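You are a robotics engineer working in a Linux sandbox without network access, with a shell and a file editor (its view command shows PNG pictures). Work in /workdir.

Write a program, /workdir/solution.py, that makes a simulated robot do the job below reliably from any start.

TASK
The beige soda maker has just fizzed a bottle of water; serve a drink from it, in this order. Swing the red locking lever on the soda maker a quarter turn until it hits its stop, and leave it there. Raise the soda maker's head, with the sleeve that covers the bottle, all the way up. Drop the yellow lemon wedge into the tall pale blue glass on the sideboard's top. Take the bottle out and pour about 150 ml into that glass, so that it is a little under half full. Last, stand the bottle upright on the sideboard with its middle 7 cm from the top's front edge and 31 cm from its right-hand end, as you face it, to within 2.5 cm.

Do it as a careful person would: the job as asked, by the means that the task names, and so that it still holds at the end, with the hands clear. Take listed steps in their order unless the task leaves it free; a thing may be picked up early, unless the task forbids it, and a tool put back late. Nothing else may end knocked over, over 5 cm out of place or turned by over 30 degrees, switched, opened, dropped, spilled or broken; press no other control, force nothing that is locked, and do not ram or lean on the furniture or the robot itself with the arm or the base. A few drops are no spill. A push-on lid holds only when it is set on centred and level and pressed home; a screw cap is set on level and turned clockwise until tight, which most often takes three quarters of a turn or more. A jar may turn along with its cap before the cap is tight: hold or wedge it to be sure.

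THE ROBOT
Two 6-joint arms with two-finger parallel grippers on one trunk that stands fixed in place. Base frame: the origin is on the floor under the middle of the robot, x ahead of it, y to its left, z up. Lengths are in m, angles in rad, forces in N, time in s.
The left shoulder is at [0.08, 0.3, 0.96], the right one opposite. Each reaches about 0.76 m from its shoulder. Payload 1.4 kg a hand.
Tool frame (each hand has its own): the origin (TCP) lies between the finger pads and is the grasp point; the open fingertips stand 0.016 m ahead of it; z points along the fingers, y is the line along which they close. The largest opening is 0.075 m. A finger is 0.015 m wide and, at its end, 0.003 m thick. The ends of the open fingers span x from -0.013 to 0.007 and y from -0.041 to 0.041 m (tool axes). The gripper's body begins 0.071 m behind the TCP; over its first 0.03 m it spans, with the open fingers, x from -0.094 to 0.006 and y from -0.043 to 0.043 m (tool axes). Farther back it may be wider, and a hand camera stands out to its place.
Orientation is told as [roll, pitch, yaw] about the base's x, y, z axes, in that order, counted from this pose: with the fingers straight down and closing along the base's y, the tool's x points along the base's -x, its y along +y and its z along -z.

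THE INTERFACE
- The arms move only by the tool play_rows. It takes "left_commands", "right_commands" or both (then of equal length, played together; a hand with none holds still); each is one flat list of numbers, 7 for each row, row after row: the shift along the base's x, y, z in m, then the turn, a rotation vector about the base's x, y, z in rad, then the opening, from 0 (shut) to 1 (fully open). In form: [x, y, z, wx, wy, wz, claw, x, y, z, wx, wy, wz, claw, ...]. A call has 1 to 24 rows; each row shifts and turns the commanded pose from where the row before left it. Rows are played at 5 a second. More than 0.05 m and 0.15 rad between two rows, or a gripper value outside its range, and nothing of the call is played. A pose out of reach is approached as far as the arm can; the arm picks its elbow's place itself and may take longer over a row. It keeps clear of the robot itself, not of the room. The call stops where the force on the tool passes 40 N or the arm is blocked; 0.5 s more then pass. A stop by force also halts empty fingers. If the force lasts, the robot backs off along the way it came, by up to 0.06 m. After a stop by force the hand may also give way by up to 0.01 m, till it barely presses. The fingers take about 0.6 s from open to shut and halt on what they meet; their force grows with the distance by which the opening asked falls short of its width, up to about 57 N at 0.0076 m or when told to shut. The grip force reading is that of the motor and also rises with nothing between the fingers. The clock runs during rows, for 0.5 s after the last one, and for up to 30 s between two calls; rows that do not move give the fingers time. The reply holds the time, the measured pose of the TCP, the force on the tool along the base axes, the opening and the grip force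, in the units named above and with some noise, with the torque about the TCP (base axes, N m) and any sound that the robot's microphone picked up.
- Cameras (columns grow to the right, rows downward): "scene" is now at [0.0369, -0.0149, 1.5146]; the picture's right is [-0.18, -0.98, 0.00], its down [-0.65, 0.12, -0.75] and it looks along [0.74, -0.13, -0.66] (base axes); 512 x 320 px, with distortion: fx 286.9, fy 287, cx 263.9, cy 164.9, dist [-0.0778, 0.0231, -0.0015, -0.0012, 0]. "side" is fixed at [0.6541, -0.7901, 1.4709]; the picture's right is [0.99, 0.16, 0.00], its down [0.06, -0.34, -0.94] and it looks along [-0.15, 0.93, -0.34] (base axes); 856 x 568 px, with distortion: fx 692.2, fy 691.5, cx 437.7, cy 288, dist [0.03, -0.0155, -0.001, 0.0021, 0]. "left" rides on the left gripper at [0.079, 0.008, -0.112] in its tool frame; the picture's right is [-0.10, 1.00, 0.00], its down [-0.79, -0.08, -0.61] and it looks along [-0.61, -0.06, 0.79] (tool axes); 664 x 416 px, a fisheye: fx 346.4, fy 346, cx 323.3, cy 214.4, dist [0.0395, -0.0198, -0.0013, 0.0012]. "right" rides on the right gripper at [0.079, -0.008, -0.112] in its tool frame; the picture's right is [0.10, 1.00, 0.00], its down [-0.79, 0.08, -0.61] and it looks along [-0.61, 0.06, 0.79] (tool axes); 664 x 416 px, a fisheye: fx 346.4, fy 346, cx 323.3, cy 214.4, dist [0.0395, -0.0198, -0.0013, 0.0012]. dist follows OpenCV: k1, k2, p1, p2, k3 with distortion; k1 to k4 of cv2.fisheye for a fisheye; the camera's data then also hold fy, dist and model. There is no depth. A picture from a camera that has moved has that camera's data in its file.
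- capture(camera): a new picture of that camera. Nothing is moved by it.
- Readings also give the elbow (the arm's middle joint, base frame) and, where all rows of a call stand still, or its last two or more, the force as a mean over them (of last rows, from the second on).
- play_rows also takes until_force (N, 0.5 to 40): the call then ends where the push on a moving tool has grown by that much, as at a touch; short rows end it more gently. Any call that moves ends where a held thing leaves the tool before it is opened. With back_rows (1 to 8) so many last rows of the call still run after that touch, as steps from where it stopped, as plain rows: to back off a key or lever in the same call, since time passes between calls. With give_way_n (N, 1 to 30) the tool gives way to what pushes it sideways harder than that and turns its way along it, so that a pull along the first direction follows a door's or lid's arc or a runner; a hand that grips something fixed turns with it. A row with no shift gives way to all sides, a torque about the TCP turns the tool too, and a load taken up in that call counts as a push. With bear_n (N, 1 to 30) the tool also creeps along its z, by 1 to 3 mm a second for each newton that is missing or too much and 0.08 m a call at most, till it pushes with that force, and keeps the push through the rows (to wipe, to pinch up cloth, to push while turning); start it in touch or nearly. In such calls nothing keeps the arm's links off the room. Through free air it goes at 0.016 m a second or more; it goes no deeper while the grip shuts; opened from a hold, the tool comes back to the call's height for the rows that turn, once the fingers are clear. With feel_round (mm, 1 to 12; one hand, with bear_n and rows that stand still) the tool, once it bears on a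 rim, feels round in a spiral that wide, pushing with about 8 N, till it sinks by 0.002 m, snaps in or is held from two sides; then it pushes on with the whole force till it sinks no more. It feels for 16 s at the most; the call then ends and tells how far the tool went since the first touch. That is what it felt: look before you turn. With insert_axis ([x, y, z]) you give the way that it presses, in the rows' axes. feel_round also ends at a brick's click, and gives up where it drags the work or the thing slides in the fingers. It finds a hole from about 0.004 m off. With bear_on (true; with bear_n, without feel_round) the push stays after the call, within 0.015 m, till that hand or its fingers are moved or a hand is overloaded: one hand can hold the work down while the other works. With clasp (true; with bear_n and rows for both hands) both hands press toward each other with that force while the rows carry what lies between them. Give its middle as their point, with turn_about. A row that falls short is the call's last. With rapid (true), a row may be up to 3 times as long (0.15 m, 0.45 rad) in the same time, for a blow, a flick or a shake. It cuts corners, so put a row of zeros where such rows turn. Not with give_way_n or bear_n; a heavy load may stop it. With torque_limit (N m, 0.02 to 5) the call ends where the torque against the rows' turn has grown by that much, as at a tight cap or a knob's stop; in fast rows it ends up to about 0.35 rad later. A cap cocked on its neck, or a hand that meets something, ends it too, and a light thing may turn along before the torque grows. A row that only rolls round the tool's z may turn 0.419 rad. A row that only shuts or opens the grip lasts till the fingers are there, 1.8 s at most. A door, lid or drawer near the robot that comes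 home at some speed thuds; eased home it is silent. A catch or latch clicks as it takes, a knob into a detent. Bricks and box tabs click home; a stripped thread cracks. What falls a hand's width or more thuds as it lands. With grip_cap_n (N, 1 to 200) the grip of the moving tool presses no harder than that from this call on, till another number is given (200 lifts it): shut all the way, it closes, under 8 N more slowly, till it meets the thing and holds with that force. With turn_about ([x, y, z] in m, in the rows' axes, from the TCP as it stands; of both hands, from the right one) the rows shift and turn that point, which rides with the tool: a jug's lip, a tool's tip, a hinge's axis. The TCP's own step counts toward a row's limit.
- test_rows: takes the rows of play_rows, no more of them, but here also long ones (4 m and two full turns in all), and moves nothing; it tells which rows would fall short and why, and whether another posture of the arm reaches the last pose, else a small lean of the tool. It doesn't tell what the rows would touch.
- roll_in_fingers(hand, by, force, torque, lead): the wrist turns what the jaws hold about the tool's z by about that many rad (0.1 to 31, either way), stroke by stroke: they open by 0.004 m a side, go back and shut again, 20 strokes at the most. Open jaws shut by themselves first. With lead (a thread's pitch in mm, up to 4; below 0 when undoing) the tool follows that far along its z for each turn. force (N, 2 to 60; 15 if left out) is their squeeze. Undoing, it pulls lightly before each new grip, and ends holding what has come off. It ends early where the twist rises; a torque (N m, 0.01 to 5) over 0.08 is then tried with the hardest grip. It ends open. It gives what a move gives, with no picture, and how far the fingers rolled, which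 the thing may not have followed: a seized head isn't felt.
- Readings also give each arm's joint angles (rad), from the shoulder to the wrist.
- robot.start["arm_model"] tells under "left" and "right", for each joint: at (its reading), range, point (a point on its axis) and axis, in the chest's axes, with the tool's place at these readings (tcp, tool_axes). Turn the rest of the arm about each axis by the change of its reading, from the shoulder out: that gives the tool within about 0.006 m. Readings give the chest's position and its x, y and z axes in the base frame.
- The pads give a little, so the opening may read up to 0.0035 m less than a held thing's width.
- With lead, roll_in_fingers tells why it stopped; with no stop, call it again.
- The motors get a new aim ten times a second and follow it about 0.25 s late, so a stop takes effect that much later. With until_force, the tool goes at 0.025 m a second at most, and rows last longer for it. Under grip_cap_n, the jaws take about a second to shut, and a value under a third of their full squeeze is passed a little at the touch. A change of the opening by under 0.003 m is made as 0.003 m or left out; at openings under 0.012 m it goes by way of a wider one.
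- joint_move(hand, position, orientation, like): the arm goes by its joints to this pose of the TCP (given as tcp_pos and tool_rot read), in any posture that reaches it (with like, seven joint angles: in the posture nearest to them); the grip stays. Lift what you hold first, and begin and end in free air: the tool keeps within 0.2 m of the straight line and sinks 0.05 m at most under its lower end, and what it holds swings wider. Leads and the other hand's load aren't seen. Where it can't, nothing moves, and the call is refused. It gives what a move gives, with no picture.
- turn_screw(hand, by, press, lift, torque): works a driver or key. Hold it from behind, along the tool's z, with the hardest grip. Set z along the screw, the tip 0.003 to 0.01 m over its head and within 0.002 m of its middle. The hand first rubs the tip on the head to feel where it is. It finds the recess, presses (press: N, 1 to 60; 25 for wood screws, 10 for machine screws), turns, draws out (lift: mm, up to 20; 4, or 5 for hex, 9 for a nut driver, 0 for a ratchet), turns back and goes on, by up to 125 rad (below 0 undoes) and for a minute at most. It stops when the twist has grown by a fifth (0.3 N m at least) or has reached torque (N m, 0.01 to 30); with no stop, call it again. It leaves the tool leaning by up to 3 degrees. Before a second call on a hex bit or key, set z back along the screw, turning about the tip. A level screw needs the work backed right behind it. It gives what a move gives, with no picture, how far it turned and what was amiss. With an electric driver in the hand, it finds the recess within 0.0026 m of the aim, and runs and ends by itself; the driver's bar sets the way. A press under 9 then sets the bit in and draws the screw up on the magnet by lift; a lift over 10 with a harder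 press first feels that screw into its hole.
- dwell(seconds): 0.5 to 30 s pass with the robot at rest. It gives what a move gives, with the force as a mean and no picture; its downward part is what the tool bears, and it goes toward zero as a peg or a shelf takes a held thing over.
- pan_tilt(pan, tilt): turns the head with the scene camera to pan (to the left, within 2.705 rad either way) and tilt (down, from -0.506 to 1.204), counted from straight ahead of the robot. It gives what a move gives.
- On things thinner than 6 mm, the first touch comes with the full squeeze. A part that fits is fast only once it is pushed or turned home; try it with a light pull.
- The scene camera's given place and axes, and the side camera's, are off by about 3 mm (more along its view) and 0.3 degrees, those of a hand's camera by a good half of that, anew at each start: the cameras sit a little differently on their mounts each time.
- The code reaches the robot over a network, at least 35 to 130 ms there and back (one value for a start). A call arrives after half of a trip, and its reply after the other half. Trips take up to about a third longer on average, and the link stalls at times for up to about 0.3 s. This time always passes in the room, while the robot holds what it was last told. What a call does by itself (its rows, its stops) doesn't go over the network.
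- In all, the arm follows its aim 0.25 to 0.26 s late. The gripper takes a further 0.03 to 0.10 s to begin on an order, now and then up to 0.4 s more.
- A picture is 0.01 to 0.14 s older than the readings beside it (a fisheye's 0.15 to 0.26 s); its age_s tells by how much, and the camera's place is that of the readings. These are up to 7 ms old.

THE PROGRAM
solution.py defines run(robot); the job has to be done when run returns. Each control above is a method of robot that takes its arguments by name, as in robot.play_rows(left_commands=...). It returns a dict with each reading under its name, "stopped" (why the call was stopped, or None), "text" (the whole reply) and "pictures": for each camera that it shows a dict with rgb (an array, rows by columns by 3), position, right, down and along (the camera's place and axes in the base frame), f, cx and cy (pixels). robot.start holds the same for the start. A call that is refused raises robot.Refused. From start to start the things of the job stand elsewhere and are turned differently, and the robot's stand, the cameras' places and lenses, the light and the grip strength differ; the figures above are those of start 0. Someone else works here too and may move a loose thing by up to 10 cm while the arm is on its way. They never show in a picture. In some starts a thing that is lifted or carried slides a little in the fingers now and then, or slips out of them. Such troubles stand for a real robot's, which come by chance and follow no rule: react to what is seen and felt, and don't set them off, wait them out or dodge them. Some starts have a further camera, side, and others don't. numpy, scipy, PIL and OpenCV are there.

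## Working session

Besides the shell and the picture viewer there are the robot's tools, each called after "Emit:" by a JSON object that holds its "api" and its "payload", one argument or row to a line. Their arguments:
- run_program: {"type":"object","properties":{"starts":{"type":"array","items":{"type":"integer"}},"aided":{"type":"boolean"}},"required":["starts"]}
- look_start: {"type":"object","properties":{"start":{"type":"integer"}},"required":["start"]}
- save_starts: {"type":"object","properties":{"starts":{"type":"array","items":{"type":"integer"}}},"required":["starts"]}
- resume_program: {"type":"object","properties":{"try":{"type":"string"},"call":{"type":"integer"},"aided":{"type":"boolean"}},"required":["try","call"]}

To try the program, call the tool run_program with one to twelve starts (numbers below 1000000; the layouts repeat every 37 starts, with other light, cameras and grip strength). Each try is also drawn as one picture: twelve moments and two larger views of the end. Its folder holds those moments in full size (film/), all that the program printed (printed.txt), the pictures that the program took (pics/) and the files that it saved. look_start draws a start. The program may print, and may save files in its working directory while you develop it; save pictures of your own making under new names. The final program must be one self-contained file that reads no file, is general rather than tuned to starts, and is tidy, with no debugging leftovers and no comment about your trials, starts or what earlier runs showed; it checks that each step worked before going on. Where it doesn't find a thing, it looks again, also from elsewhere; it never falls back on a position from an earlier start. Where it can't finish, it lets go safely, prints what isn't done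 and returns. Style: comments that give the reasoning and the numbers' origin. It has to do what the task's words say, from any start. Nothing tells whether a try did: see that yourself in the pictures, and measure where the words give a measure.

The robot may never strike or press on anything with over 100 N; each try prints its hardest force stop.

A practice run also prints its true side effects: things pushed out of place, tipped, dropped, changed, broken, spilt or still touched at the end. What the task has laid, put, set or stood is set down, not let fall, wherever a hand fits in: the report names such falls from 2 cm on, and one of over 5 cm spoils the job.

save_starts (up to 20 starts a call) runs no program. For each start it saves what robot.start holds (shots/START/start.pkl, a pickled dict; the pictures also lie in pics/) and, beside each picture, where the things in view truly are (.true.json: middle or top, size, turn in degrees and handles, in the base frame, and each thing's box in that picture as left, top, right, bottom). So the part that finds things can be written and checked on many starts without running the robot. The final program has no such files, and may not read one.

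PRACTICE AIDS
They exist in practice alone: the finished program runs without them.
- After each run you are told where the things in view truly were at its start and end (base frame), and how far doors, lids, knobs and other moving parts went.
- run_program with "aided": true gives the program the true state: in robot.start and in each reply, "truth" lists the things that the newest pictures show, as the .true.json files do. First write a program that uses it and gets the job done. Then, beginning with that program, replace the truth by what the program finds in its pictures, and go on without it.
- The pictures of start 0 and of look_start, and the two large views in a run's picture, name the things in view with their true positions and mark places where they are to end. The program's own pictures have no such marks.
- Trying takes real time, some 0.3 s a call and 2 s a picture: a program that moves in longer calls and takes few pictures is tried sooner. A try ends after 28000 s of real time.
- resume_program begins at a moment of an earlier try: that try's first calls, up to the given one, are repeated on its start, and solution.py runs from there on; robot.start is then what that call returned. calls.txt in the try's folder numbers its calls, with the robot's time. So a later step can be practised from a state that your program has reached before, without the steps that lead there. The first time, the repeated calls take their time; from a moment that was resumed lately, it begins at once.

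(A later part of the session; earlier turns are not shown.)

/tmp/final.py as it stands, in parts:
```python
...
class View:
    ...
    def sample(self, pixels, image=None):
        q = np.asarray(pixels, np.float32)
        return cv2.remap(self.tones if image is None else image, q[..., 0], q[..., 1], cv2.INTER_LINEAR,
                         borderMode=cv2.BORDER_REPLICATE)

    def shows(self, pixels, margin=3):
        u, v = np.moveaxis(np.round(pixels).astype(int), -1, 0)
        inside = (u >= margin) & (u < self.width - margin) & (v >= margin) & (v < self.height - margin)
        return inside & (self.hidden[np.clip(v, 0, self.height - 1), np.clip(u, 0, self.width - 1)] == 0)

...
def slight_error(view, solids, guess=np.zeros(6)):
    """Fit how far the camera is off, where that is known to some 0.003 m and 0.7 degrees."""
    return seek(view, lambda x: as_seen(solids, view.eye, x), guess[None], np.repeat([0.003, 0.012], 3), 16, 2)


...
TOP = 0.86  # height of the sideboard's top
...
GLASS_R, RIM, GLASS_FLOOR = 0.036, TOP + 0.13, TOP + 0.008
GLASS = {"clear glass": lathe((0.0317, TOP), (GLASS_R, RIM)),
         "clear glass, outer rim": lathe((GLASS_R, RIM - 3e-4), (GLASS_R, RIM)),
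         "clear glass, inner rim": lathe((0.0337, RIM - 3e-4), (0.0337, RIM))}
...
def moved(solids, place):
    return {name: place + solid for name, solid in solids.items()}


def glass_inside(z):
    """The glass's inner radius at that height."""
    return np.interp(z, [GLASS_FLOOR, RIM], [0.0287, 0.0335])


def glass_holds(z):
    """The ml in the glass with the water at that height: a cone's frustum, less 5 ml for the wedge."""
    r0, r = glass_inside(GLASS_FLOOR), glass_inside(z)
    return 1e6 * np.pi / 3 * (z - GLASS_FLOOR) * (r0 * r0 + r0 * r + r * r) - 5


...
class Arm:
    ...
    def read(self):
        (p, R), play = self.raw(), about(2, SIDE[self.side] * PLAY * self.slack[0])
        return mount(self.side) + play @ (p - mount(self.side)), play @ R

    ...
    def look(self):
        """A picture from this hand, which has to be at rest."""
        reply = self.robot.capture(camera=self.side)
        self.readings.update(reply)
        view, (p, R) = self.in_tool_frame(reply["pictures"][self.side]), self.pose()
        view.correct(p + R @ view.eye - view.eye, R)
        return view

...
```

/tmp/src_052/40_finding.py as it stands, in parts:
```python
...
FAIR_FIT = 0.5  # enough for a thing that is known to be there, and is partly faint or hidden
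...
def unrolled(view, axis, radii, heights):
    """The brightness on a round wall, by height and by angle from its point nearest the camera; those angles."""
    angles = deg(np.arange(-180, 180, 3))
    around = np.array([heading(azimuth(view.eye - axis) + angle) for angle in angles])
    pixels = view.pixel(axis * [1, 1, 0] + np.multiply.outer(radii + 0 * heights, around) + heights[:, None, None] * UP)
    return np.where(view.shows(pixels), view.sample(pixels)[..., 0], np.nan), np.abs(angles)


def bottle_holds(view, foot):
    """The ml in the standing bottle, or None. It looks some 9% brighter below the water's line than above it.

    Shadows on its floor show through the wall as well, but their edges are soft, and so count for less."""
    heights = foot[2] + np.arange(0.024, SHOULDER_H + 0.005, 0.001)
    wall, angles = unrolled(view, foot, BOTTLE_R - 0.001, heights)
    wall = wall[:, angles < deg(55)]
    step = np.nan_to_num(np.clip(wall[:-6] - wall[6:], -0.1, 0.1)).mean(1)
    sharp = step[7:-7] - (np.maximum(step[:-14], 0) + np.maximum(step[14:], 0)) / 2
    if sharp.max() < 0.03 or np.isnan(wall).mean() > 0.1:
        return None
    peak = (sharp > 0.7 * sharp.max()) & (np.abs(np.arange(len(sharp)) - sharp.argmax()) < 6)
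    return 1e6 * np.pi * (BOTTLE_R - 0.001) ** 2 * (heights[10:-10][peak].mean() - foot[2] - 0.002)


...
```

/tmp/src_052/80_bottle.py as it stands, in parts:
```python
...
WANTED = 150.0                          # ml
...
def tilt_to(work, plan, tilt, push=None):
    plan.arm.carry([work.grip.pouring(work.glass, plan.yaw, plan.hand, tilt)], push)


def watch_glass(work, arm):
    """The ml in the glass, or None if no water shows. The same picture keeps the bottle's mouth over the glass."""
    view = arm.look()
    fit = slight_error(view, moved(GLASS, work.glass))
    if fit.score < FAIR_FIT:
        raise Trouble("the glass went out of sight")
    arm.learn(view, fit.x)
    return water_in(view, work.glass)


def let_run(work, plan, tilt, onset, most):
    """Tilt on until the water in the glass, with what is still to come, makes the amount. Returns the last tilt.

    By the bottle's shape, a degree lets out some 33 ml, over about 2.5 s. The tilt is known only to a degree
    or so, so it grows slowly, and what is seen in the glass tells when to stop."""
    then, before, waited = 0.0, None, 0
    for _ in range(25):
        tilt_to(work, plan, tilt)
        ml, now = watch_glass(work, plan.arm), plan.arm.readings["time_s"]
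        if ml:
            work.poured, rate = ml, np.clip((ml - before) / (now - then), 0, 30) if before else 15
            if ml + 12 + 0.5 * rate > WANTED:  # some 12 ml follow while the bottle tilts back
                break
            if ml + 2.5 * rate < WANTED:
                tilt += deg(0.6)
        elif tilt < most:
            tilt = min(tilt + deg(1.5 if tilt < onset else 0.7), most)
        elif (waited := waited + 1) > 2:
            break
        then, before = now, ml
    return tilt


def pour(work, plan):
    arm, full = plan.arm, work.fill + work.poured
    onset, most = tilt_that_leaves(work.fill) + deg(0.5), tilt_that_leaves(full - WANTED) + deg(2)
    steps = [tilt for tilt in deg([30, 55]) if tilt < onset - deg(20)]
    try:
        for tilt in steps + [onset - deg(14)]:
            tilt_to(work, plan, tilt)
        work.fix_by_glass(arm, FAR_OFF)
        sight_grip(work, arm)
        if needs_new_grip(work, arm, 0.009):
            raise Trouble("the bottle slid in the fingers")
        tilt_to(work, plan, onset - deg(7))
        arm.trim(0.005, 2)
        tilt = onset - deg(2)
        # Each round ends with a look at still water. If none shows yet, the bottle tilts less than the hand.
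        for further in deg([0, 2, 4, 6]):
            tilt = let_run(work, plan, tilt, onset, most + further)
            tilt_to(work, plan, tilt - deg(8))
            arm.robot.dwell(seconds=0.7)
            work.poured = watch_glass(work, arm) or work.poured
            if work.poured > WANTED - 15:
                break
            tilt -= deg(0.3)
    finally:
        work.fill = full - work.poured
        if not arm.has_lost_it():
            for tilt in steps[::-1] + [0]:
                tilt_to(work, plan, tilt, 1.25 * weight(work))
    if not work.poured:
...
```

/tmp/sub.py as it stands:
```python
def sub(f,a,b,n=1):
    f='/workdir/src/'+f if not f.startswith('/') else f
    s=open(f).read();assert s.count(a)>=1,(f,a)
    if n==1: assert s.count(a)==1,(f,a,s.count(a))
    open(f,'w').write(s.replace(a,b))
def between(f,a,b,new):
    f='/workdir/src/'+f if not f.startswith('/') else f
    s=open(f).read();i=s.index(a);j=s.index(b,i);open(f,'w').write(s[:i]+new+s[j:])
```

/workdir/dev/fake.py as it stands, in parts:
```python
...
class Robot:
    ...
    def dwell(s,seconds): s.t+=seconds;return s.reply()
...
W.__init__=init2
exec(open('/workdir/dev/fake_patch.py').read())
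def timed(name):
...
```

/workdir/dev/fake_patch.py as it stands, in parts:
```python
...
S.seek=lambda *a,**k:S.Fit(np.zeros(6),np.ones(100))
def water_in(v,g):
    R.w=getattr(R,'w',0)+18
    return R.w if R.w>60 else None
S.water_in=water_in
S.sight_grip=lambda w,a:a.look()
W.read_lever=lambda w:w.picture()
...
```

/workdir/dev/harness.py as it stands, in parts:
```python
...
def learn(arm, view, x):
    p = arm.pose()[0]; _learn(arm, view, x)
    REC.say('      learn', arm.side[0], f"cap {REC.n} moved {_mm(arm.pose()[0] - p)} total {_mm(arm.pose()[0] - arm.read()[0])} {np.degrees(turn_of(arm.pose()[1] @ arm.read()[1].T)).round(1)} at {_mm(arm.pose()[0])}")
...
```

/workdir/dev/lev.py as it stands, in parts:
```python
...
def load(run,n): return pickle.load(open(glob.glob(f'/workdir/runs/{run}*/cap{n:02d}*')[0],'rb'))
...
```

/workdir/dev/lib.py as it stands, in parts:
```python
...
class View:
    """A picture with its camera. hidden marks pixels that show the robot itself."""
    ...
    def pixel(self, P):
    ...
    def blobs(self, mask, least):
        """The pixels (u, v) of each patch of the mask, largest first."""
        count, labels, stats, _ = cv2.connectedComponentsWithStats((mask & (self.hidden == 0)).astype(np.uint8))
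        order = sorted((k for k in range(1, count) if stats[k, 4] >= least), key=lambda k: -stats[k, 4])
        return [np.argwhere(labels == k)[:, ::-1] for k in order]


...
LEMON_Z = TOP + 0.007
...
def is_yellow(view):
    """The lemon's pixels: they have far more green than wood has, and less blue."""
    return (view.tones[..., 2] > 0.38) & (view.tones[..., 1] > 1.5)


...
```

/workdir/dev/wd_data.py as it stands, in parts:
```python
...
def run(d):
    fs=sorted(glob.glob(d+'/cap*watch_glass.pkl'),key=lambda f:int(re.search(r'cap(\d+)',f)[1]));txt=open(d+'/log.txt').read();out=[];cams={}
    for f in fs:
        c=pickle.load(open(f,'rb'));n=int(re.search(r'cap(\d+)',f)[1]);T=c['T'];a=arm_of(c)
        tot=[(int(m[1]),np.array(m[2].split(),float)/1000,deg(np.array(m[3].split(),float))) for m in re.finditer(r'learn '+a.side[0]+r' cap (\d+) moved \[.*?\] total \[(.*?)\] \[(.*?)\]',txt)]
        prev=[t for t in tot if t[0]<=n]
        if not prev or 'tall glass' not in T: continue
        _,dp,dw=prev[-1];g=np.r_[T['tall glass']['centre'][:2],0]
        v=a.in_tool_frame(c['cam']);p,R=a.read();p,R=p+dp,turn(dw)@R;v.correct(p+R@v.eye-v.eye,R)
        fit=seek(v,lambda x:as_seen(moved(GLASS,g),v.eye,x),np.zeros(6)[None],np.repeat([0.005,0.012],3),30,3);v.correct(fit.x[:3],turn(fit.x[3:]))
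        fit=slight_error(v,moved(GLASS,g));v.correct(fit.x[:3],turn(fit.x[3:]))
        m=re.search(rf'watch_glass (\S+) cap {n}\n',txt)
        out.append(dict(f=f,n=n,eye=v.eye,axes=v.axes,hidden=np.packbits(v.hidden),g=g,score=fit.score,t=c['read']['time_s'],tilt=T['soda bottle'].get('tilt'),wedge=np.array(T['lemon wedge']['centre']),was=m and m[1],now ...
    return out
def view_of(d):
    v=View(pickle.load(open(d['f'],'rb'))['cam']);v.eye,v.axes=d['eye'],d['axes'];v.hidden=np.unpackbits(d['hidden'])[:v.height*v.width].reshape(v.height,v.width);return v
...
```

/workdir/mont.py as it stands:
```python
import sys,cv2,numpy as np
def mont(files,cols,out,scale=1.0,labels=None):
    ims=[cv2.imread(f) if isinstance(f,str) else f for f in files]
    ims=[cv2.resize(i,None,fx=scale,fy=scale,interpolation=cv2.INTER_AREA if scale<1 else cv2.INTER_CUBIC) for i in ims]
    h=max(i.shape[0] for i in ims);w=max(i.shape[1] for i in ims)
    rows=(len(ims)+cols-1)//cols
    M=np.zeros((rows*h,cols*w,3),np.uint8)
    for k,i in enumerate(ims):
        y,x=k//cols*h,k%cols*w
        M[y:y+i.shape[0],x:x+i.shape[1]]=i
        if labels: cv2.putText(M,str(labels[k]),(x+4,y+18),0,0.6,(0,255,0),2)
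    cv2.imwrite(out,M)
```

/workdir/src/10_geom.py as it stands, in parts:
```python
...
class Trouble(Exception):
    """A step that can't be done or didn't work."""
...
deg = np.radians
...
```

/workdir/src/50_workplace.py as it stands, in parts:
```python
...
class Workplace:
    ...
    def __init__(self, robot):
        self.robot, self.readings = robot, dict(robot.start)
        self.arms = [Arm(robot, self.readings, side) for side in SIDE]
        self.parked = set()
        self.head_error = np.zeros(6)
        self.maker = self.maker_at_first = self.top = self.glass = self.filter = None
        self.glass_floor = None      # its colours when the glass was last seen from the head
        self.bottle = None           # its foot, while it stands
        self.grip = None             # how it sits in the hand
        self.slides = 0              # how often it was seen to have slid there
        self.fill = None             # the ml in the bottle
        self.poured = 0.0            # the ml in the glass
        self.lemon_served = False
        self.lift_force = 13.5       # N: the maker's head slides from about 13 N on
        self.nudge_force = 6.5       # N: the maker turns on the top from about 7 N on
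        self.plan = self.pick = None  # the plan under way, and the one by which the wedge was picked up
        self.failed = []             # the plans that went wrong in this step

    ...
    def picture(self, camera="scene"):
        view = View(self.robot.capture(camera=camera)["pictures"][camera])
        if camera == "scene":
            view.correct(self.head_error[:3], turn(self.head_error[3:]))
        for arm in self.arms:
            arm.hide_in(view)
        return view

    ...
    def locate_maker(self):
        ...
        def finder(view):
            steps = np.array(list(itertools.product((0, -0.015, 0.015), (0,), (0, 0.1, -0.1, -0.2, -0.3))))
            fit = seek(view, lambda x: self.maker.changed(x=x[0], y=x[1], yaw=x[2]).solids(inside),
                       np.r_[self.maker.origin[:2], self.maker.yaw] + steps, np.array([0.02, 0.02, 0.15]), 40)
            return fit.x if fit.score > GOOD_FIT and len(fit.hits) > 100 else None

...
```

```bash
cd /workdir/dev && cp -r ../src /tmp/src_053 && python3 - <<'EOF'
from sub import *
sub('40_finding.py','''    """The brightness on a round wall, by height and by angle from its point nearest the camera; those angles."""''','''    """The tones on a round wall, by height and by angle from its point nearest the camera; those angles."""''')
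sub('40_finding.py','''    return np.where(view.shows(pixels), view.sample(pixels)[..., 0], np.nan), np.abs(angles)''','''    return np.where(view.shows(pixels)[..., None], view.sample(pixels), np.nan), np.abs(angles)''')
sub('40_finding.py','''    wall = wall[:, angles < deg(55)]
''','''    wall = wall[:, angles < deg(55), 0]
''')
s=open('/workdir/src/40_finding.py').read();i=s.index('def water_in(');tail=s[s.index('else None',i)+len('else None'):]
open('/workdir/src/40_finding.py','w').write(s[:i]+'''def water_lines(view, glass):
    """Heights in the glass, as ml, and how much each looks like the water's edge.

    On the near wall, that is a dark line with a brighter and warmer colour under it. On the far wall, it is darker
    under it. The weights were fitted to pictures of the glass being filled. Below 0.02 m, the wedge is in the way."""
    heights = np.arange(TOP + 0.017, RIM - 0.022, 0.0005)
    wall, angles = unrolled(view, glass, glass_inside(heights), heights)
    wall = gaussian_filter(wall, (1.4, 1.5, 0), mode=("nearest", "wrap", "nearest"))
    under, at, over = wall[:-12], wall[6:-6], wall[12:]
    brighter, warmer = np.moveaxis(np.nan_to_num(np.clip((under - over)[..., :2] * [1, 0.5], -0.08, 0.08)), -1, 0)
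    dark_line = np.nan_to_num(np.clip((under + over) / 2 - at, -0.06, 0.06))[..., 0]
    near, far = (brighter + 0.9 * warmer + 1.2 * dark_line)[:, angles < deg(50)], brighter[:, angles > deg(125)]
    return glass_holds(heights[6:-6]), near.mean(1) - 0.75 * far.mean(1)'''+tail)
between('80_bottle.py','def watch_glass(','def pour(work','''def watch_glass(work, arm):
    """The ml in the glass, or None if no water shows. The same picture keeps the bottle's mouth over the glass.

    Edges seen through the glass stay where they were in the first picture. With these taken off, they score
    under 0.05, and water over 0.07."""
    view = arm.look()
    fit = slight_error(view, moved(GLASS, work.glass))
    if fit.score < FAIR_FIT:
        raise Trouble("the glass went out of sight")
    arm.learn(view, fit.x)
    ml, scores = water_lines(view, work.glass)
    if work.lines_before is None:
        work.lines_before = np.maximum(maximum_filter(scores, 15) - 0.02, 0)
    scores = scores - work.lines_before
    return ml[scores.argmax()] if scores.max() > 0.06 else None


def let_run(work, plan, tilt, onset, most):
    """Tilt on until the water in the glass, with what is still to come, makes the amount. Returns the last tilt.

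    By the bottle's shape, a degree lets out some 33 ml, over about 2.5 s. The tilt is known only to a degree
    or so, so it grows slowly, and what is seen in the glass tells when to stop."""
    then, before, rate, waited = 0.0, None, 15.0, 0
    for _ in range(25):
        tilt_to(work, plan, tilt)
        seen, now = watch_glass(work, plan.arm), plan.arm.readings["time_s"]
        work.poured = seen or work.poured
        ml = seen or before and before + rate * (now - then)  # where ripples hide it, the water still rises
        if ml:
            rate = np.clip((ml - before) / (now - then), 0, 30) if before else rate
            if ml + 12 + 0.5 * rate > WANTED:  # some 12 ml follow while the bottle tilts back
                break
            if ml + 2.5 * rate < WANTED and seen:
                tilt += deg(0.6)
        elif tilt < most:
            tilt = min(tilt + deg(1.5 if tilt < onset else 0.7), most)
        elif (waited := waited + 1) > 2:
            break
        then, before = now, ml
    return tilt


''')
sub('80_bottle.py','''        tilt = onset - deg(2)
''','''        tilt, work.lines_before = onset - deg(2), None
''')
sub('50_workplace.py','''        self.poured = 0.0            # the ml in the glass
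''','''        self.poured = 0.0            # the ml in the glass
        self.lines_before = None     # what looked like water in it before any ran
''')
between('/workdir/dev/fake_patch.py','def water_in(v,g):','S.sight_grip','''def water_lines(v,g):
    R.w=getattr(R,'w',0)+18;ml=np.arange(20.,300)
    return ml,0.2*(np.abs(ml-R.w)<1)*(R.w>60)
S.water_lines=water_lines
''')
sub('/workdir/dev/wd_data.py',"now=water_in(v,g)","now=None")
EOF
cd .. && ./build.sh dev/harness.py && cd dev && cat > wd_t2.py <<'EOF'
from wd_data import *
D=pickle.load(open('/tmp/wd.pkl','rb'))
def job(k):
    out=[];b=None
    for d in D[k][:40]:
        ml,s=water_lines(view_of(d),d['g'])
        if b is None: b=np.maximum(maximum_filter(s,15)-0.02,0)
        s=s-b;out.append(f"{ml[s.argmax()]:.0f}" if s.max()>0.06 else '-')
    return k[:3]+' '+k[9:13]+' '+' '.join(out)
for r in Pool(2).imap(job,[k for k in D if k>=sys.argv[1]]): print(r)
EOF
python3 wd_t2.py 042
```

```text
built
042 10 - - - - - - - - - - - 188 27 128 132 145
042 14 - - - - 37 47 52 74 90 99 131 133
042 20 - - - - - - - 27 31 61 86 103 128 144
042 26 - - - - - 35 59 84 104 135 148
042 33 - - - - 27 41 51 89 103 135 148
042 7 - - - - - - - 37 47 79 104 128 145 150
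044 12 - - - - - 36 52 77 99 120 147 154
044 17 - - - - - - - 43 62 93 119 129 138 142
044 21 - - - - 27 31 47 65 84 109 135 148
044 27 - - - - - - - - - - - 138 - - - - 27 31 44 41 45 50 50 51 55 56 61 61 62 66 69 70 70 73 74 76 77 77 79 80
044 28 - - - - - - - - - - 27 33 47 54 52 72 87 103 112 135 153 168
044 3 - - - - - 41 58 86 110 136 148
044 34 - - - 29 51 80 106 128 142
044 5 - - - - - - - - - - - - - - - - - - - - - - - 27 35 51 67 83 93 117 133 147 154
045 19 - - - 27 45 66 90 114 141 154
045 25 - - - 27 51 74 91 126 141
045 27 - - - 27 36 59 84 109 133 141
045 8 - - - - - 37 56 79 100 126 136
050 374 - - - 43 76 93 116 145 162
050 376 - - 27 40 61 86 114 138 144
050 385 - - - 31 45 67 89 112 135 147
050 386 - - - 27 39 70 94 120 142 150
050 392 - - - - 31 55 73 97 125 144 150
050 394 - - - - - 28 35 63 84 109 132 142
050 399 - 44 89 138 159
050 400 - - - 37 55 90 101 139 142
050 401 - - - 40 66 91 123 141 147
050 402 - - - - 29 47 80 97 120 142 151
050 405 - - - - 37 62 84 117 142 162
052 409 - - - 27 47 87 97 138 150 141
052 410 - - - 36 54 80 104 136 147
052 411 - - - 27 43 66 89 113 138 150
052 418 - - - - - 31 54 76 103 123 138 139
052 420 - - - - - - 45 61 89 110 136 145
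052 423 - - - 27 41 61 80 107 133 144
052 429 - - 28 27 47 74 101 116 138 141
052 434 - - - 28 48 70 96 131 144
052 436 - - - 36 70 90 113 138 154
052 455 - - - - - 27 45 65 90 109 131 135
053 444 - - - 27 35 66 97 129 135
053 445 - - - - - - 27 43 70 91 110 138 148
053 452 - - - 27 45 65 86 110 136 151
053 453 - - - 28 47 65 90 113 131 138
053 456 - - 31 55 77 100 132 141
053 459 - - - 28 44 69 87 116 135 145
053 462 - - - 39 55 62 113 131 156 194 200
053 463 - - - 28 48 69 99 123 138 147
053 470 - - - - 43 59 89 114 141 144
053 472 - - - 29 45 72 101 114 133 144
053 477 - - - - 28 40 69 91 117 142 151
053 480 - - - - 32 48 72 94 122 144 159
```

```bash
cd /workdir/dev && python3 - <<'EOF'
from sub import *
sub('80_bottle.py','''        # Each round ends with a look at still water. If none shows yet, the bottle tilts less than the hand.
        for further in deg([0, 2, 4, 6]):
            tilt = let_run(work, plan, tilt, onset, most + further)
            tilt_to(work, plan, tilt - deg(8))
            arm.robot.dwell(seconds=0.7)
            work.poured = watch_glass(work, arm) or work.poured
''','''        # Each round ends with a look at still water, which is surer. If none shows, the bottle tilts less than the hand.
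        for further in deg([0, 2, 4, 6]):
            known, tilt = work.poured, let_run(work, plan, tilt, onset, most + further)
            tilt_to(work, plan, tilt - deg(8))
            arm.robot.dwell(seconds=0.7)
            work.poured = watch_glass(work, arm) or known
''')
EOF
cd .. && awk 'length>120{print FILENAME": "FNR}' src/*.py; W=190 bash dev/lg.sh 053 472 "BEGIN serve" "END serve" | head -90; cat src/70_lemon.py
```

```text
src/80_bottle.py: 206
[45 82s] BEGIN serve_lemon
[46 82s] find_lemon (array([559, 145, 0]), 96) true (array([563, 143, 867]), 94.0)
[46 82s] plan_pick l c2.01 room 4 spare 113 p [552 150 878] az -37 pitch -42 wyaw -16 roll 45 gap 0.063 
[48 88s] camera_error score 0.49 n 499 shift [-4 5 -6] turn [-1. -0.6 -0.4]
[50 91s] find_lemon (array([558, 156, 0]), 100) true (array([563, 143, 867]), 94.0)
[51 92s] trim miss [1 0 0] [-0.1 -0.2 -0.2] lead [0 -1 2]
[52 92s] find_lemon (array([498, 149, 0]), 96) true (array([489, 127, 867]), 94.0)
[52 92s] TROUBLE serve_lemon the lemon wedge isn't where it was seen | lever 90 pivot [705 42] lift 135 wedge [489 127 867] glass [631 -101 925] bottle [655 99 989]
[55 98s] locate_maker [702 45 1185] -0.1 | lever 90 pivot [705 42] lift 135 wedge [489 127 867] glass [631 -101 925] bottle [655 99 989]
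[56 98s] camera_error score 0.80 n 217 shift [0 0 0] turn [0. 0. -0.]
[56 98s] fit_moving score 0.80 n 217 shift [0 0 1] turn [0. 0. -0.] value 1.5893 +- 0.1090 part 0.77 0.83 | lever 90 pivot [705 42] lift 135 wedge [489 127 867] glass [631 -101 925] bottle [
[57 98s] find_glass [630 -99 0] true [631 -101 925]
[57 98s] locate_glass floor change 0.03
[57 98s] BEGIN serve_lemon
[58 98s] find_lemon (array([485, 130, 0]), 100) true (array([489, 127, 867]), 94.0)
[58 98s] plan_pick l c0.44 room 37 spare 58 p [483 136 877] az -72 pitch -55 wyaw -29 roll 51 gap 0.054 
[60 104s] camera_error score 0.50 n 543 shift [-1 3 8] turn [0.3 1.2 -0.1]
[60 104s] learn l cap 27 moved [-1 3 5] total [-2 8 -8] [2.5 2.3 -1.6] at [444 175 1019]
[62 108s] find_lemon (array([403, 189, 0]), 172) true (array([489, 127, 867]), 94.0)
[62 108s] TROUBLE serve_lemon the lemon wedge isn't where it was seen | lever 90 pivot [705 42] lift 135 wedge [489 127 867] glass [631 -101 925] bottle [655 99 989]
[65 114s] locate_maker [702 45 1185] -0.0 | lever 90 pivot [705 42] lift 135 wedge [489 127 867] glass [631 -101 925] bottle [655 99 989]
[66 114s] camera_error score 0.80 n 217 shift [0 0 0] turn [-0. 0. -0.]
[66 114s] fit_moving score 0.80 n 217 shift [0 0 0] turn [-0. 0. -0.] value 1.5892 +- 0.1089 part 0.78 0.83 | lever 90 pivot [705 42] lift 135 wedge [489 127 867] glass [631 -101 925] bottle
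[67 114s] find_glass [630 -99 0] true [631 -101 925]
[67 114s] locate_glass floor change 0.02
[67 114s] BEGIN serve_lemon
[68 114s] find_lemon (array([485, 129, 0]), 100) true (array([489, 127, 867]), 94.0)
[68 114s] plan_pick l c0.59 room 36 spare 67 p [483 135 878] az -72 pitch -55 wyaw -28 roll 66 gap 0.052 
[70 119s] camera_error score 0.45 n 514 shift [0 -4 -4] turn [-0.3 -0.4 0.4]
[72 123s] find_lemon (array([419, 200, 0]), 160) true (array([489, 127, 867]), 94.0)
[72 123s] TROUBLE serve_lemon the lemon wedge isn't where it was seen | lever 90 pivot [705 42] lift 135 wedge [489 127 867] glass [631 -101 925] bottle [655 99 989]
[75 129s] locate_maker [703 45 1185] 0.0 | lever 90 pivot [705 42] lift 135 wedge [489 127 867] glass [631 -101 925] bottle [655 99 989]
[76 129s] camera_error score 0.80 n 217 shift [0 0 0] turn [-0. -0. -0.]
[76 129s] fit_moving score 0.80 n 217 shift [-1 0 1] turn [-0. -0. 0.] value 1.5880 +- 0.1090 part 0.77 0.83 | lever 90 pivot [705 42] lift 135 wedge [489 127 867] glass [631 -101 925] bottl
[77 129s] find_glass [630 -99 0] true [631 -101 925]
[77 129s] locate_glass floor change 0.02
[77 129s] BEGIN serve_lemon
[78 129s] find_lemon (array([485, 129, 0]), 100) true (array([489, 127, 867]), 94.0)
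[78 129s] plan_pick l c0.74 room 24 spare 52 p [482 132 878] az -52 pitch -70 wyaw -10 roll 58 gap 0.050 
[80 134s] camera_error score 0.57 n 532 shift [-4 -6 -12] turn [-0.5 -1.9 0.7]
[80 134s] learn l cap 39 moved [-4 -4 -7] total [-6 5 -15] [2.6 0.7 -0.8] at [438 144 1017]
[82 138s] find_lemon (array([483, 136, 0]), 92) true (array([489, 127, 867]), 94.0)
[83 139s] trim miss [-1 0 0] [0. 0.2 -0.1] lead [0 -1 2]
[84 139s] find_lemon (array([424, 174, 0]), 12) true (array([489, 127, 867]), 94.0)
[84 139s] TROUBLE serve_lemon the lemon wedge isn't where it was seen | lever 90 pivot [705 42] lift 135 wedge [489 127 867] glass [631 -101 925] bottle [655 99 989]
[87 146s] locate_maker [702 45 1185] 0.1 | lever 90 pivot [705 42] lift 135 wedge [489 127 867] glass [631 -101 925] bottle [655 99 989]
[88 146s] camera_error score 0.80 n 217 shift [-1 0 1] turn [0. 0. -0.]
[88 146s] fit_moving score 0.79 n 217 shift [-1 0 1] turn [0. 0. -0.] value 1.5896 +- 0.1090 part 0.77 0.82 | lever 90 pivot [705 42] lift 135 wedge [489 127 867] glass [631 -101 925] bottle
[89 146s] find_glass [630 -99 0] true [631 -101 925]
[89 146s] locate_glass floor change 0.01
[89 146s] BEGIN serve_lemon
[90 146s] find_lemon (array([485, 129, 0]), 100) true (array([489, 127, 867]), 94.0)
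[90 146s] plan_pick r c0.82 room 12 spare 31 p [483 121 877] az 75 pitch -42 wyaw 25 roll -40 gap 0.058 
[92 152s] camera_error score 0.61 n 531 shift [0 6 -1] turn [-0.1 -0.2 -0.1]
[92 152s] learn r cap 46 moved [0 6 0] total [-3 5 -7] [2.2 0.6 -2.3] at [439 87 1007]
[94 156s] find_lemon (array([486, 129, 0]), 96) true (array([489, 127, 867]), 94.0)
[95 157s] trim miss [-1 0 0] [0.2 0.1 0.3] lead [1 -1 0]
[96 157s] find_lemon (array([489, 133, 0]), 96) true (array([489, 127, 867]), 94.0)
[97 159s] touch_down at [0 0 3] miss [0 -1 -10]
[98 163s] set_gap 0.000 -> 0.0134 F 6.0 miss [0 -1 -5]
[100 166s] plan_drop r c0.32 room 10 spare 71 p [621 -102 1018] az 19 pitch -30 wyaw 0 roll -0 gap 0.040 
[102 169s] camera_error score 0.62 n 778 shift [-2 -7 4] turn [0.3 -0.2 0.6]
[102 169s] learn r cap 49 moved [-2 -4 4] total [-4 2 -5] [1.9 1.9 -1.9] at [542 -134 1064]
[104 171s] camera_error score 0.60 n 892 shift [-2 -1 1] turn [0.7 0.4 -0.2]
[104 171s] learn r cap 50 moved [-3 -1 1] total [-6 1 -4] [2.2 2.3 -1.9] at [578 -117 1028]
[105 174s] trim miss [-1 0 2] [0.5 -0.2 0.3] lead [1 -1 0]
[107 176s] set_gap 0.038 -> 0.0384 F 0.1 miss [0 0 5]
[110 181s] find_glass [630 -99 0] true [631 -101 925]
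[110 181s] locate_glass floor change 0.30
[110 181s] END serve_lemon | lever 90 pivot [705 42] lift 135 wedge [626 -102 876] glass [631 -101 925] bottle [655 99 989]


# ---------------------------------------------------------------- the lemon wedge

WEDGE_WIDTH = 0.014
PINCH = np.array([0.0, 0.0, 0.011])  # where the wedge's middle is held, in the tool frame
GENTLE = 5                           # N: soft food keeps a dent from 7 N on


def wedge_balls(way):
    """The held wedge, lying along that direction of the tool frame."""
    return np.array([[*(PINCH + t * way), WEDGE_WIDTH / 2 + 0.001] for t in (-0.016, 0, 0.016)])


def pinching(spot, R):
    """The pose at which the fingers touch the top on either side of a wedge on that spot."""
    return (spot - R @ PINCH) * [1, 1, 0] + (TOP - lowest_tip(R, WEDGE_WIDTH) @ R[2]) * UP, R


def lifting(work, pose):
    """The wedge's way up from the top. Near the front edge it first goes inward, lest it should fall off."""
    (p, R), (high, _) = pose, over(pose)
    inward = work.overhang(high + R @ PINCH) * heading(work.top.yaw)
    return [(p + 0.012 * UP, R), (high + inward - 0.035 * UP, R), (high + inward, R)]


def pick_plans(work, arm, lemon):
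    """The fingers close level and across the wedge, as its ends are pointed. If it lies askew, they turn it."""
    plans, lengthwise = [], heading(lemon.yaw)
    for off, pitch, roll in itertools.product(deg(np.arange(-50, 51, 10)), deg([-85, -70, -55, -42, -30]),
                                              deg(np.arange(-90, 91, 15))):
        R = aim(bearing(arm.side, lemon.origin) + off, pitch, roll)
        slope, askew = np.arcsin(abs(R[2, 1])), np.arcsin(min(abs(level(R[:, 1]) @ lengthwise), 1))
        if slope < deg(22) and askew < deg(38):
            cost = 4 * slope ** 2 + 2 * askew ** 2 + 0.1 * abs(off) + 0.15 * abs(pitch + deg(55)) + 0.05 * abs(roll)
            pose = pinching(lemon.origin, R)
            plans.append(Plan(arm, 0.05 + 0.03 * np.sin(askew), [pose, over(pose), *lifting(work, pose)], cost,
                              way=unit(lengthwise @ R * [1, 0, 1])))
    return plans


def plan_drop(work, arm, wedge):
    """The wedge hangs over the glass's middle, as upright as may be, with it and the fingers just above the rim."""
    plans = []
    for off, pitch in itertools.product(deg(np.arange(-30, 31, 10)), deg(np.arange(-70, -9, 10))):
        R = aim(bearing(arm.side, work.glass) + off, pitch)
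        lowest = min((wedge[:, :3] @ R[2] - wedge[:, 3]).min(), (finger_points(0.04, 1) @ R[2]).min())
        p = work.glass - R @ PINCH * [1, 1, 0] + (RIM + 0.01 - lowest) * UP
        lying = np.linalg.norm((R @ (wedge[-1, :3] - wedge[0, :3]))[:2])
        plans.append(Plan(arm, 0.04, [(p, R)], 0.2 * abs(off) + 6 * lying + 0.3 * abs(pitch + deg(30))))
    blocks = work.blocks()
    return work.choose(plans, lambda plan: plan.gaps(blocks, [plan.poses[0], backed(plan.poses[0], 0.05)]).min())


def plan_pick(work, lemon):
    """A hand that also reaches the glass comes first, since another has to pass the wedge on."""
    plans = []
    for arm in work.arms:
        drop = plan_drop(work, arm, wedge_balls(np.array([0.7, 0, 0.7])))
        for plan in pick_plans(work, arm, lemon):
            plan.cost += drop.cost if drop else 1.5
            plans.append(plan)
    return work.choose(plans, lambda plan: room_on_top(work, plan), wanted=0.01)


def plan_pull(work, lemon):
    """Where no hand can pinch the wedge, a fingertip draws it in by its nearer end, which also turns it.

    Far off, only the lower finger of a flat hand gets there. It bears on the wedge, which follows by friction."""
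    plans, blocks = [], work.blocks("top")
    for arm, off, far in itertools.product(work.arms, deg(np.arange(-30, 31, 10)), (0.05, 0.075, 0.1, 0.125)):
        ahead, lengthwise = heading(bearing(arm.side, lemon.origin) + off), heading(lemon.yaw)
        spot = lemon.origin - 0.017 * np.copysign(1, lengthwise @ ahead) * lengthwise + 0.019 * ahead + TOP * UP
        end = lemon.origin - (far - 0.012) * ahead + LEMON_Z * UP
        if work.top.local(end)[0] < 0.035 or distance_to(blocks, end) < 0.02:
            continue
        left = max(np.linalg.norm((end - mount(arm.side))[:2]) - 0.6, 0)  # from 0.6 m on, few pinches are in reach
        for pitch, roll, gap in itertools.product(deg([-55, -42, -32, -26]), deg([-90, -60, 0, 60, 90]), (0, FULL_GAP)):
            R = aim(azimuth(ahead), pitch, roll)
            tip, cost = lowest_tip(R, gap), 0.3 * abs(off) + 2 * far + 8 * left + 0.5 * pitch + 0.1 * abs(roll) + gap
            start, stop = [(spot - by * ahead - R @ tip, R) for by in (0, far)]
            plans.append(Plan(arm, gap, [start, stop, over(start), over(stop)], cost, tip=tip))
    return work.choose(plans, lambda plan: room_on_top(work, plan), wanted=0.01)


def lemon_on_top(work, view):
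    def may_lie_at(spot):
        # Seen through the glass, a wedge in it seems to lie behind it.
        return work.is_free(spot[None])[0] and not view.cover(work.glass + GLASS["clear glass"], 2)[
            tuple(np.clip(view.pixel(spot), 0, [view.width - 1, view.height - 1]).astype(int)[::-1])]

    return find_lemon(view, may_lie_at)


def sight_lemon(arm, spot, leeway):
    """The wedge's place as this hand sees it. Looking at a slant, it tells its bearing better than its distance."""
    view = arm.look()
    seen = find_lemon(view, lambda there: np.linalg.norm((there - spot)[:2]) < 0.15)
    if seen:
        ahead, steep = level(spot - view.eye), -unit(spot + LEMON_Z * UP - view.eye)[2]
        shift = seen.origin - spot
        shift -= (1 - steep) * (shift @ ahead) * ahead
        if np.linalg.norm(shift) < leeway:
            return spot + shift
    raise Trouble("the lemon wedge isn't where it was seen")


def reach_down(work, plan, lemon):
    """Set the fingertips on the top at the plan's first pose, as put right by two looks at the wedge."""
    arm, (p, R) = plan.arm, plan.poses[0]
    hover(work, plan)
    spot = sight_lemon(arm, lemon.origin, 0.03)
    arm.follow([(p + spot - lemon.origin + 0.03 * UP, R)], 0.08)
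    arm.trim(0.002)
    return touch_down(arm, (p + sight_lemon(arm, spot, 0.015) - lemon.origin, R))


def pull_lemon(work, plan, lemon):
    arm, (p, R) = plan.arm, reach_down(work, plan, lemon)
    end, arm.push_at = p + plan.poses[1][0] - plan.poses[0][0], plan.tip
    arm.play(arm.rows_through([(p, R)], 0.05, -1.5 * UP) + arm.rows_through([(end, R)], 0.04) + [STILL]
             + arm.rows_through([(end + 0.03 * UP, R), over((end, R))], 0.08, 0 * UP))
    work.park(arm)


def pick_lemon(work, plan, lemon):
    work.pick, arm, (p, R) = plan, plan.arm, reach_down(work, plan, lemon)
    # On a slope, the lower finger rises as it closes. The hand follows only while it leans on the top.
    sink = (plan.gap - WEDGE_WIDTH) / 2 * abs(R[2, 1])
    if arm.meant()[0][2] > p[2] - sink - 0.004:
        arm.follow([(p - (sink + 0.005) * UP, R)], 0.05)
    arm.set_gap(0, grip_cap_n=GENTLE)
    arm.play([STILL] * 2)
    if 0.007 < arm.gap() < WEDGE_WIDTH + 0.009:
        arm.holds, arm.load = "wedge", wedge_balls(plan.way)
    else:
        arm.let_go(plan.gap)
    arm.follow(lifting(work, (p, R)), 0.08, rest=1)
    if not arm.holds or arm.has_lost_it():
        raise Trouble("the fingers missed the lemon wedge")


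def plan_handover(work, arm):
    """A place to lay the wedge where the other hand gets it, pointing the way that hand comes."""
    pick, other, plans = work.pick, work.other(arm), []
    for a, b, turned in itertools.product((0.04, 0.08, 0.12), np.arange(0.1, 0.7, 0.04), deg(np.arange(-90, 91, 15))):
        spot, R = work.top.place([a, b, 0]), about(2, turned) @ pick.poses[0][1]
        toward = bearing(other.side, spot)
        spare = other.spare([pinching(spot, aim(toward, deg(-50)))])[0]
        cost = np.exp(-max(spare, 0) / 0.03) + np.sin(azimuth(R @ pick.way) - toward) ** 2 + 0.1 * abs(turned)
        if spare > 0.01 and distance_to(work.blocks("top"), spot + LEMON_Z * UP) > 0.06:
            plans.append(Plan(arm, pick.gap, [pinching(spot, R), over(pinching(spot, R))], cost))
    return work.choose(plans, lambda plan: room_on_top(work, plan), wanted=0.01)


def lay_lemon_down(work, plan):
    arm, (p, R) = plan.arm, plan.poses[0]
    work.plan = plan
    work.travel(arm, over((p, R)))
    arm.follow([(p + 0.025 * UP, R)], 0.08)
    arm.trim(0.002)
    p, R = touch_down(arm, (p, R))
    arm.follow([(p, R)], 0.05)
    arm.let_go(plan.gap)
    arm.follow([(p + 0.03 * UP, R), over((p, R))], 0.08)
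    work.park(arm)


def drop_lemon(work, plan):
    """Correct the hand by the glass from a little short of it, then open the fingers over it."""
    arm, (p, R) = plan.arm, plan.poses[0]
    work.plan, ahead = plan, level(R[:, 2])
    looks, blocks = [], work.blocks()
    for back, up, pitch, off in itertools.product((0.09, 0.12, 0.15), (0.05, 0.07, 0.09), deg([-45, -35, -25]),
                                                  deg([0, -15, 15])):
        spot = work.glass - back * heading(azimuth(ahead) + off) + (RIM + up) * UP
        cost = up + back + 0.3 * abs(pitch + deg(35)) + 0.2 * abs(off) + 4 * work.overhang(spot)
        looks.append(Plan(arm, 0.02, [(spot, aim(azimuth(ahead) + off, pitch))], cost))
    look = best_plan(looks, lambda look: look.gaps(blocks).min() - 0.025, 0.01)
    if not look:
        raise Trouble("the hand can't look at the glass")
    work.travel(arm, look.poses[0])
    with arm.on_trial():
        work.fix_by_glass(arm, FAR_OFF)
        arm.follow([(p + 0.015 * UP - 0.04 * ahead, R)], 0.1, rest=1)
        work.fix_by_glass(arm, NEARLY_RIGHT)
    arm.follow([(p + 0.01 * UP, R)], 0.05)
    arm.trim(0.003)
    arm.follow([(p, R)], 0.05, rest=1)
    if arm.has_lost_it():
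        raise Trouble("the lemon wedge slipped out")
    arm.let_go(arm.gap() + 0.025)
    arm.follow([(p + 0.03 * UP - 0.08 * ahead, R)], 0.1)
    work.park(arm)


def serve_lemon(work):
    if not work.holder("wedge"):
        lemon = work.look_for("the lemon wedge", lambda view: lemon_on_top(work, view))
        if plan := plan_pick(work, lemon):
            pick_lemon(work, plan, lemon)
        elif plan := plan_pull(work, lemon):
            return pull_lemon(work, plan, lemon)
        else:
            raise Trouble("no hand gets at the lemon wedge")
    arm = work.holder("wedge")
    plan = plan_drop(work, arm, arm.load)
    if not plan:
        plan = plan_handover(work, arm)
        if not plan:
            raise Trouble("the lemon wedge can't be brought to the glass")
        return lay_lemon_down(work, plan)
    drop_lemon(work, plan)
    empty = work.glass_floor
    work.locate_glass()
    if np.subtract(*np.percentile(work.glass_floor - empty, [85, 15])) < 0.1:
        try:
            work.look_for("the lemon wedge", lambda view: lemon_on_top(work, view))
        except Trouble:
            print("The lemon wedge was let go over the glass, but is to be seen neither in it nor beside it.")
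        else:
            raise Trouble("the lemon wedge fell beside the glass")
    work.lemon_served = True
```

```bash
cd /workdir && ls runs/053_start472*/ | grep sight_lemon | tr '\n' ' '; cd dev; cat > t_sl.py <<'EOF'
import sys,glob,pickle
sys.path[:0]=['/workdir','/workdir/dev']
from lib import *
from mont import *
ims=[];L=[]
for f in sorted(glob.glob(f'/workdir/runs/{sys.argv[1]}*/cap*sight_lemon*')):
    c=pickle.load(open(f,'rb'));v=View(c['cam']);im=v.rgb[:,:,::-1].copy()
    m=is_yellow(v);e=cv2.dilate(m.astype(np.uint8),np.ones((3,3),np.uint8))&~m
    im[e>0]=(255,0,255);ims.append(im[::-1,::-1].copy());L.append(f.split('/')[-1][3:6])
mont(ims[:9],3,'/workdir/v/a.png',0.8,L)
EOF
python3 t_sl.py 053_start472
```

```text
cap21_left_sight_lemon.pkl cap22_left_sight_lemon.pkl cap28_left_sight_lemon.pkl cap34_left_sight_lemon.pkl cap40_left_sight_lemon.pkl cap41_left_sight_lemon.pkl cap47_right_sight_lemon.pkl cap48_right_sight_lemon.pkl 
```

View /workdir/v/a.png

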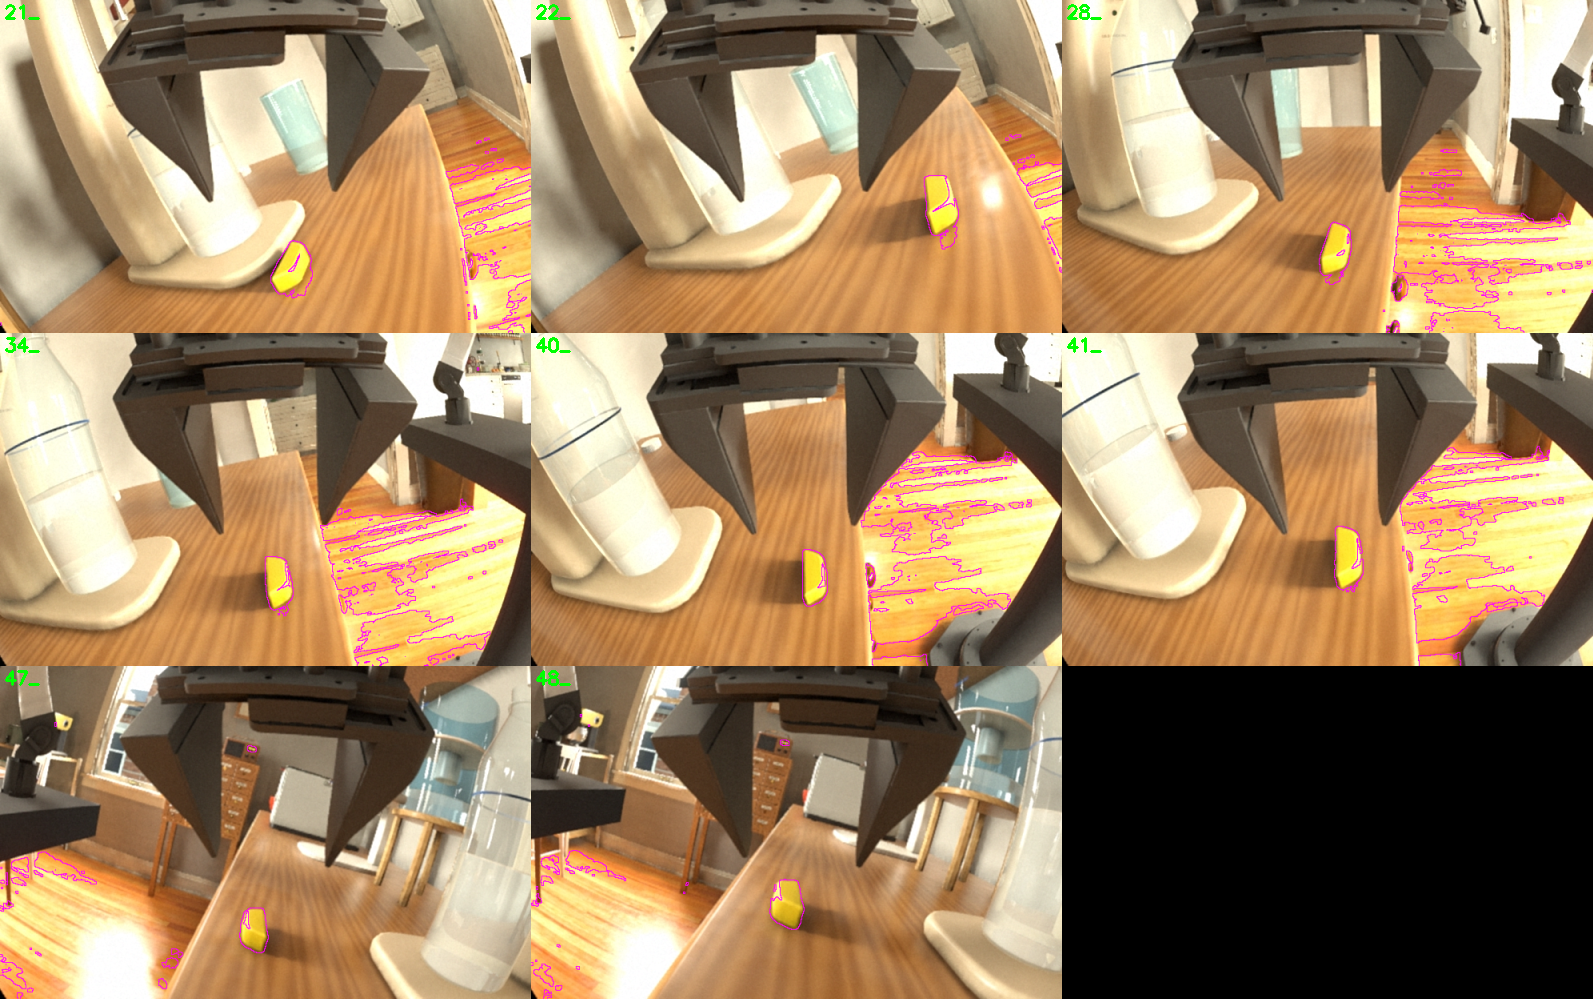

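```bash
cd /workdir/dev && cat > t_yel.py <<'EOF'
import sys,glob,pickle
sys.path[:0]=['/workdir','/workdir/dev']
from lib import *
from multiprocessing import Pool
def one(f):
    c=pickle.load(open(f,'rb'));v=View(c['cam'])
    if 'lemon wedge' not in c['T']: return []
    w=np.array(c['T']['lemon wedge']['centre']);out=[]
    if abs(w[2]-LEMON_Z)>0.004: return []
    px=v.pixel(w);d=np.linalg.norm(w-v.eye)
    for b in v.blobs(is_yellow(v),12):
        t=v.tones[b[:,1],b[:,0]];rgb=v.rgb[b[:,1],b[:,0]];area=0.0005*(v.f/d)**2
        if len(b)>0.25*area: out.append((f[14:45],c['name']=='scene',np.linalg.norm(b.mean(0)-px)*d/v.f<0.03 and np.median(t[:,2])>0.5,np.median(t,0),np.median(rgb,0),len(b)/area,np.linalg.norm(b.mean(0)-px)*d/v.f))
    return out
fs=sorted(glob.glob('/workdir/runs/0[45]*/cap*sight_lemon*'))+[sorted(glob.glob(d+'/cap*scene*'))[0] for d in glob.glob('/workdir/runs/0[45]*') if glob.glob(d+'/cap*scene*')]
R=[r for o in Pool(2).map(one,fs,8) for r in o]
np.set_printoptions(precision=2,suppress=True)
for sc in (False,True):
    for real in (True,False):
        Q=[r for r in R if r[1]==sc and r[2]==real]
        if Q: print('scene',sc,'wedge',real,len(Q),'warm',np.percentile([r[3][1] for r in Q],[0,5,50,95,100]),'green',np.percentile([r[3][2] for r in Q],[0,5,50,95,100]),'red',np.percentile([r[4][0] for r in Q],[0,5,50,95,100]))
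for r in sorted([r for r in R if not r[2]],key=lambda r:-r[3][2])[:12]: print(r)
for r in sorted([r for r in R if r[2]],key=lambda r:r[3][2])[:6]: print(r)
EOF
python3 t_yel.py
```

```text
scene False wedge True 180 warm [2.09 2.32 2.75 3.05 3.21] green [0.7  0.81 1.02 1.16 1.24] red [ 72.   120.   165.   208.05 254.  ]
scene False wedge False 105 warm [1.59 1.71 2.12 2.72 2.88] green [0.39 0.4  0.42 0.55 1.21] red [ 85.  127.2 253.  255.  255. ]
scene True wedge True 55 warm [2.08 2.11 2.31 2.62 2.95] green [0.57 0.58 0.68 0.74 0.76] red [ 82.5   86.55 125.5  147.15 149.5 ]
scene True wedge False 502 warm [1.56 1.93 2.44 2.97 3.64] green [0.38 0.39 0.4  0.62 0.71] red [ 56.    67.05 159.   234.92 255.  ]
('050_start392/cap21_left_sight_l', False, np.False_, array([4.44, 2.88, 1.21], dtype=float32), array([132., 115.,  22.]), np.float64(0.7854289084959654), np.float64(0.036386775053905356))
('044_start17/cap20_right_sight_l', False, np.False_, array([4.64, 2.84, 1.02], dtype=float32), array([163., 132.,  32.]), np.float64(1.4707940597515057), np.float64(0.03988461245680121))
('053_start470/cap35_right_sight_', False, np.False_, array([4.46, 2.69, 0.96], dtype=float32), array([136. , 106. ,  26.5]), np.float64(0.9845878714884603), np.float64(0.030699519619886383))
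('044_start17/cap21_right_sight_l', False, np.False_, array([4.41, 2.44, 0.73], dtype=float32), array([126.,  95.,  28.]), np.float64(1.8564410317071947), np.float64(0.03170959592860825))
('052_start420/cap01_scene_look_f', True, np.False_, array([4.87, 2.6 , 0.71], dtype=float32), array([211., 156.,  47.]), np.float64(13.718269492519902), np.float64(0.6657095100808939))
('053_start444/cap01_scene_look_f', True, np.False_, array([4.76, 2.66, 0.71], dtype=float32), array([189., 138.,  40.]), np.float64(14.519005033190677), np.float64(0.8231229888167437))
('043_start11/cap01_scene_look_fo', True, np.False_, array([4.79, 2.53, 0.7 ], dtype=float32), array([197., 143.,  45.]), np.float64(12.144685990892224), np.float64(0.7813026804942875))
('051_start11/cap01_scene_look_fo', True, np.False_, array([4.79, 2.53, 0.7 ], dtype=float32), array([197., 143.,  45.]), np.float64(12.144685990892224), np.float64(0.7813026804942875))
('050_start385/cap01_scene_look_f', True, np.False_, array([4.77, 2.68, 0.69], dtype=float32), array([193., 139.,  40.]), np.float64(6.187312643827476), np.float64(0.8513932565896472))
('042_start26/cap01_scene_look_fo', True, np.False_, array([4.68, 2.46, 0.67], dtype=float32), array([170., 125.,  39.]), np.float64(12.641093857836529), np.float64(0.7262180010025001))
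('043_start26/cap01_scene_look_fo', True, np.False_, array([4.68, 2.46, 0.67], dtype=float32), array([170., 125.,  39.]), np.float64(12.641093857836529), np.float64(0.7262180010025001))
('042_start3/cap01_scene_look_for', True, np.False_, array([4.56, 2.59, 0.66], dtype=float32), array([151., 108.,  32.]), np.float64(14.134285070369744), np.float64(0.6432364372080454))
('045_start25/cap01_scene_look_fo', True, np.True_, array([4.43, 2.25, 0.57], dtype=float32), array([124. ,  90. ,  33.5]), np.float64(1.1677956829282568), np.float64(0.0033412690644746327))
('042_start20/cap01_scene_look_fo', True, np.True_, array([4.55, 2.38, 0.58], dtype=float32), array([149.5, 111. ,  33.5]), np.float64(1.4273899767112976), np.float64(0.011399187418392713))
('053_start445/cap01_scene_look_f', True, np.True_, array([4.31, 2.24, 0.58], dtype=float32), array([109.,  82.,  26.]), np.float64(2.0425827482187984), np.float64(0.00372519154314741))
('046_start8/cap03_scene_.pkl', True, np.True_, array([4.59, 2.16, 0.58], dtype=float32), array([138., 105.,  39.]), np.float64(2.282387600076865), np.float64(0.004761809771258329))
('042_start14/cap01_scene_look_fo', True, np.True_, array([4.52, 2.11, 0.59], dtype=float32), array([136. , 109.5,  36.5]), np.float64(1.5917582525392422), np.float64(0.008257151776997533))
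('045_start8/cap01_scene_look_for', True, np.True_, array([4.56, 2.08, 0.6 ], dtype=float32), array([134.5, 103.5,  40.5]), np.float64(2.1173483441552063), np.float64(0.005586079157581531))
```

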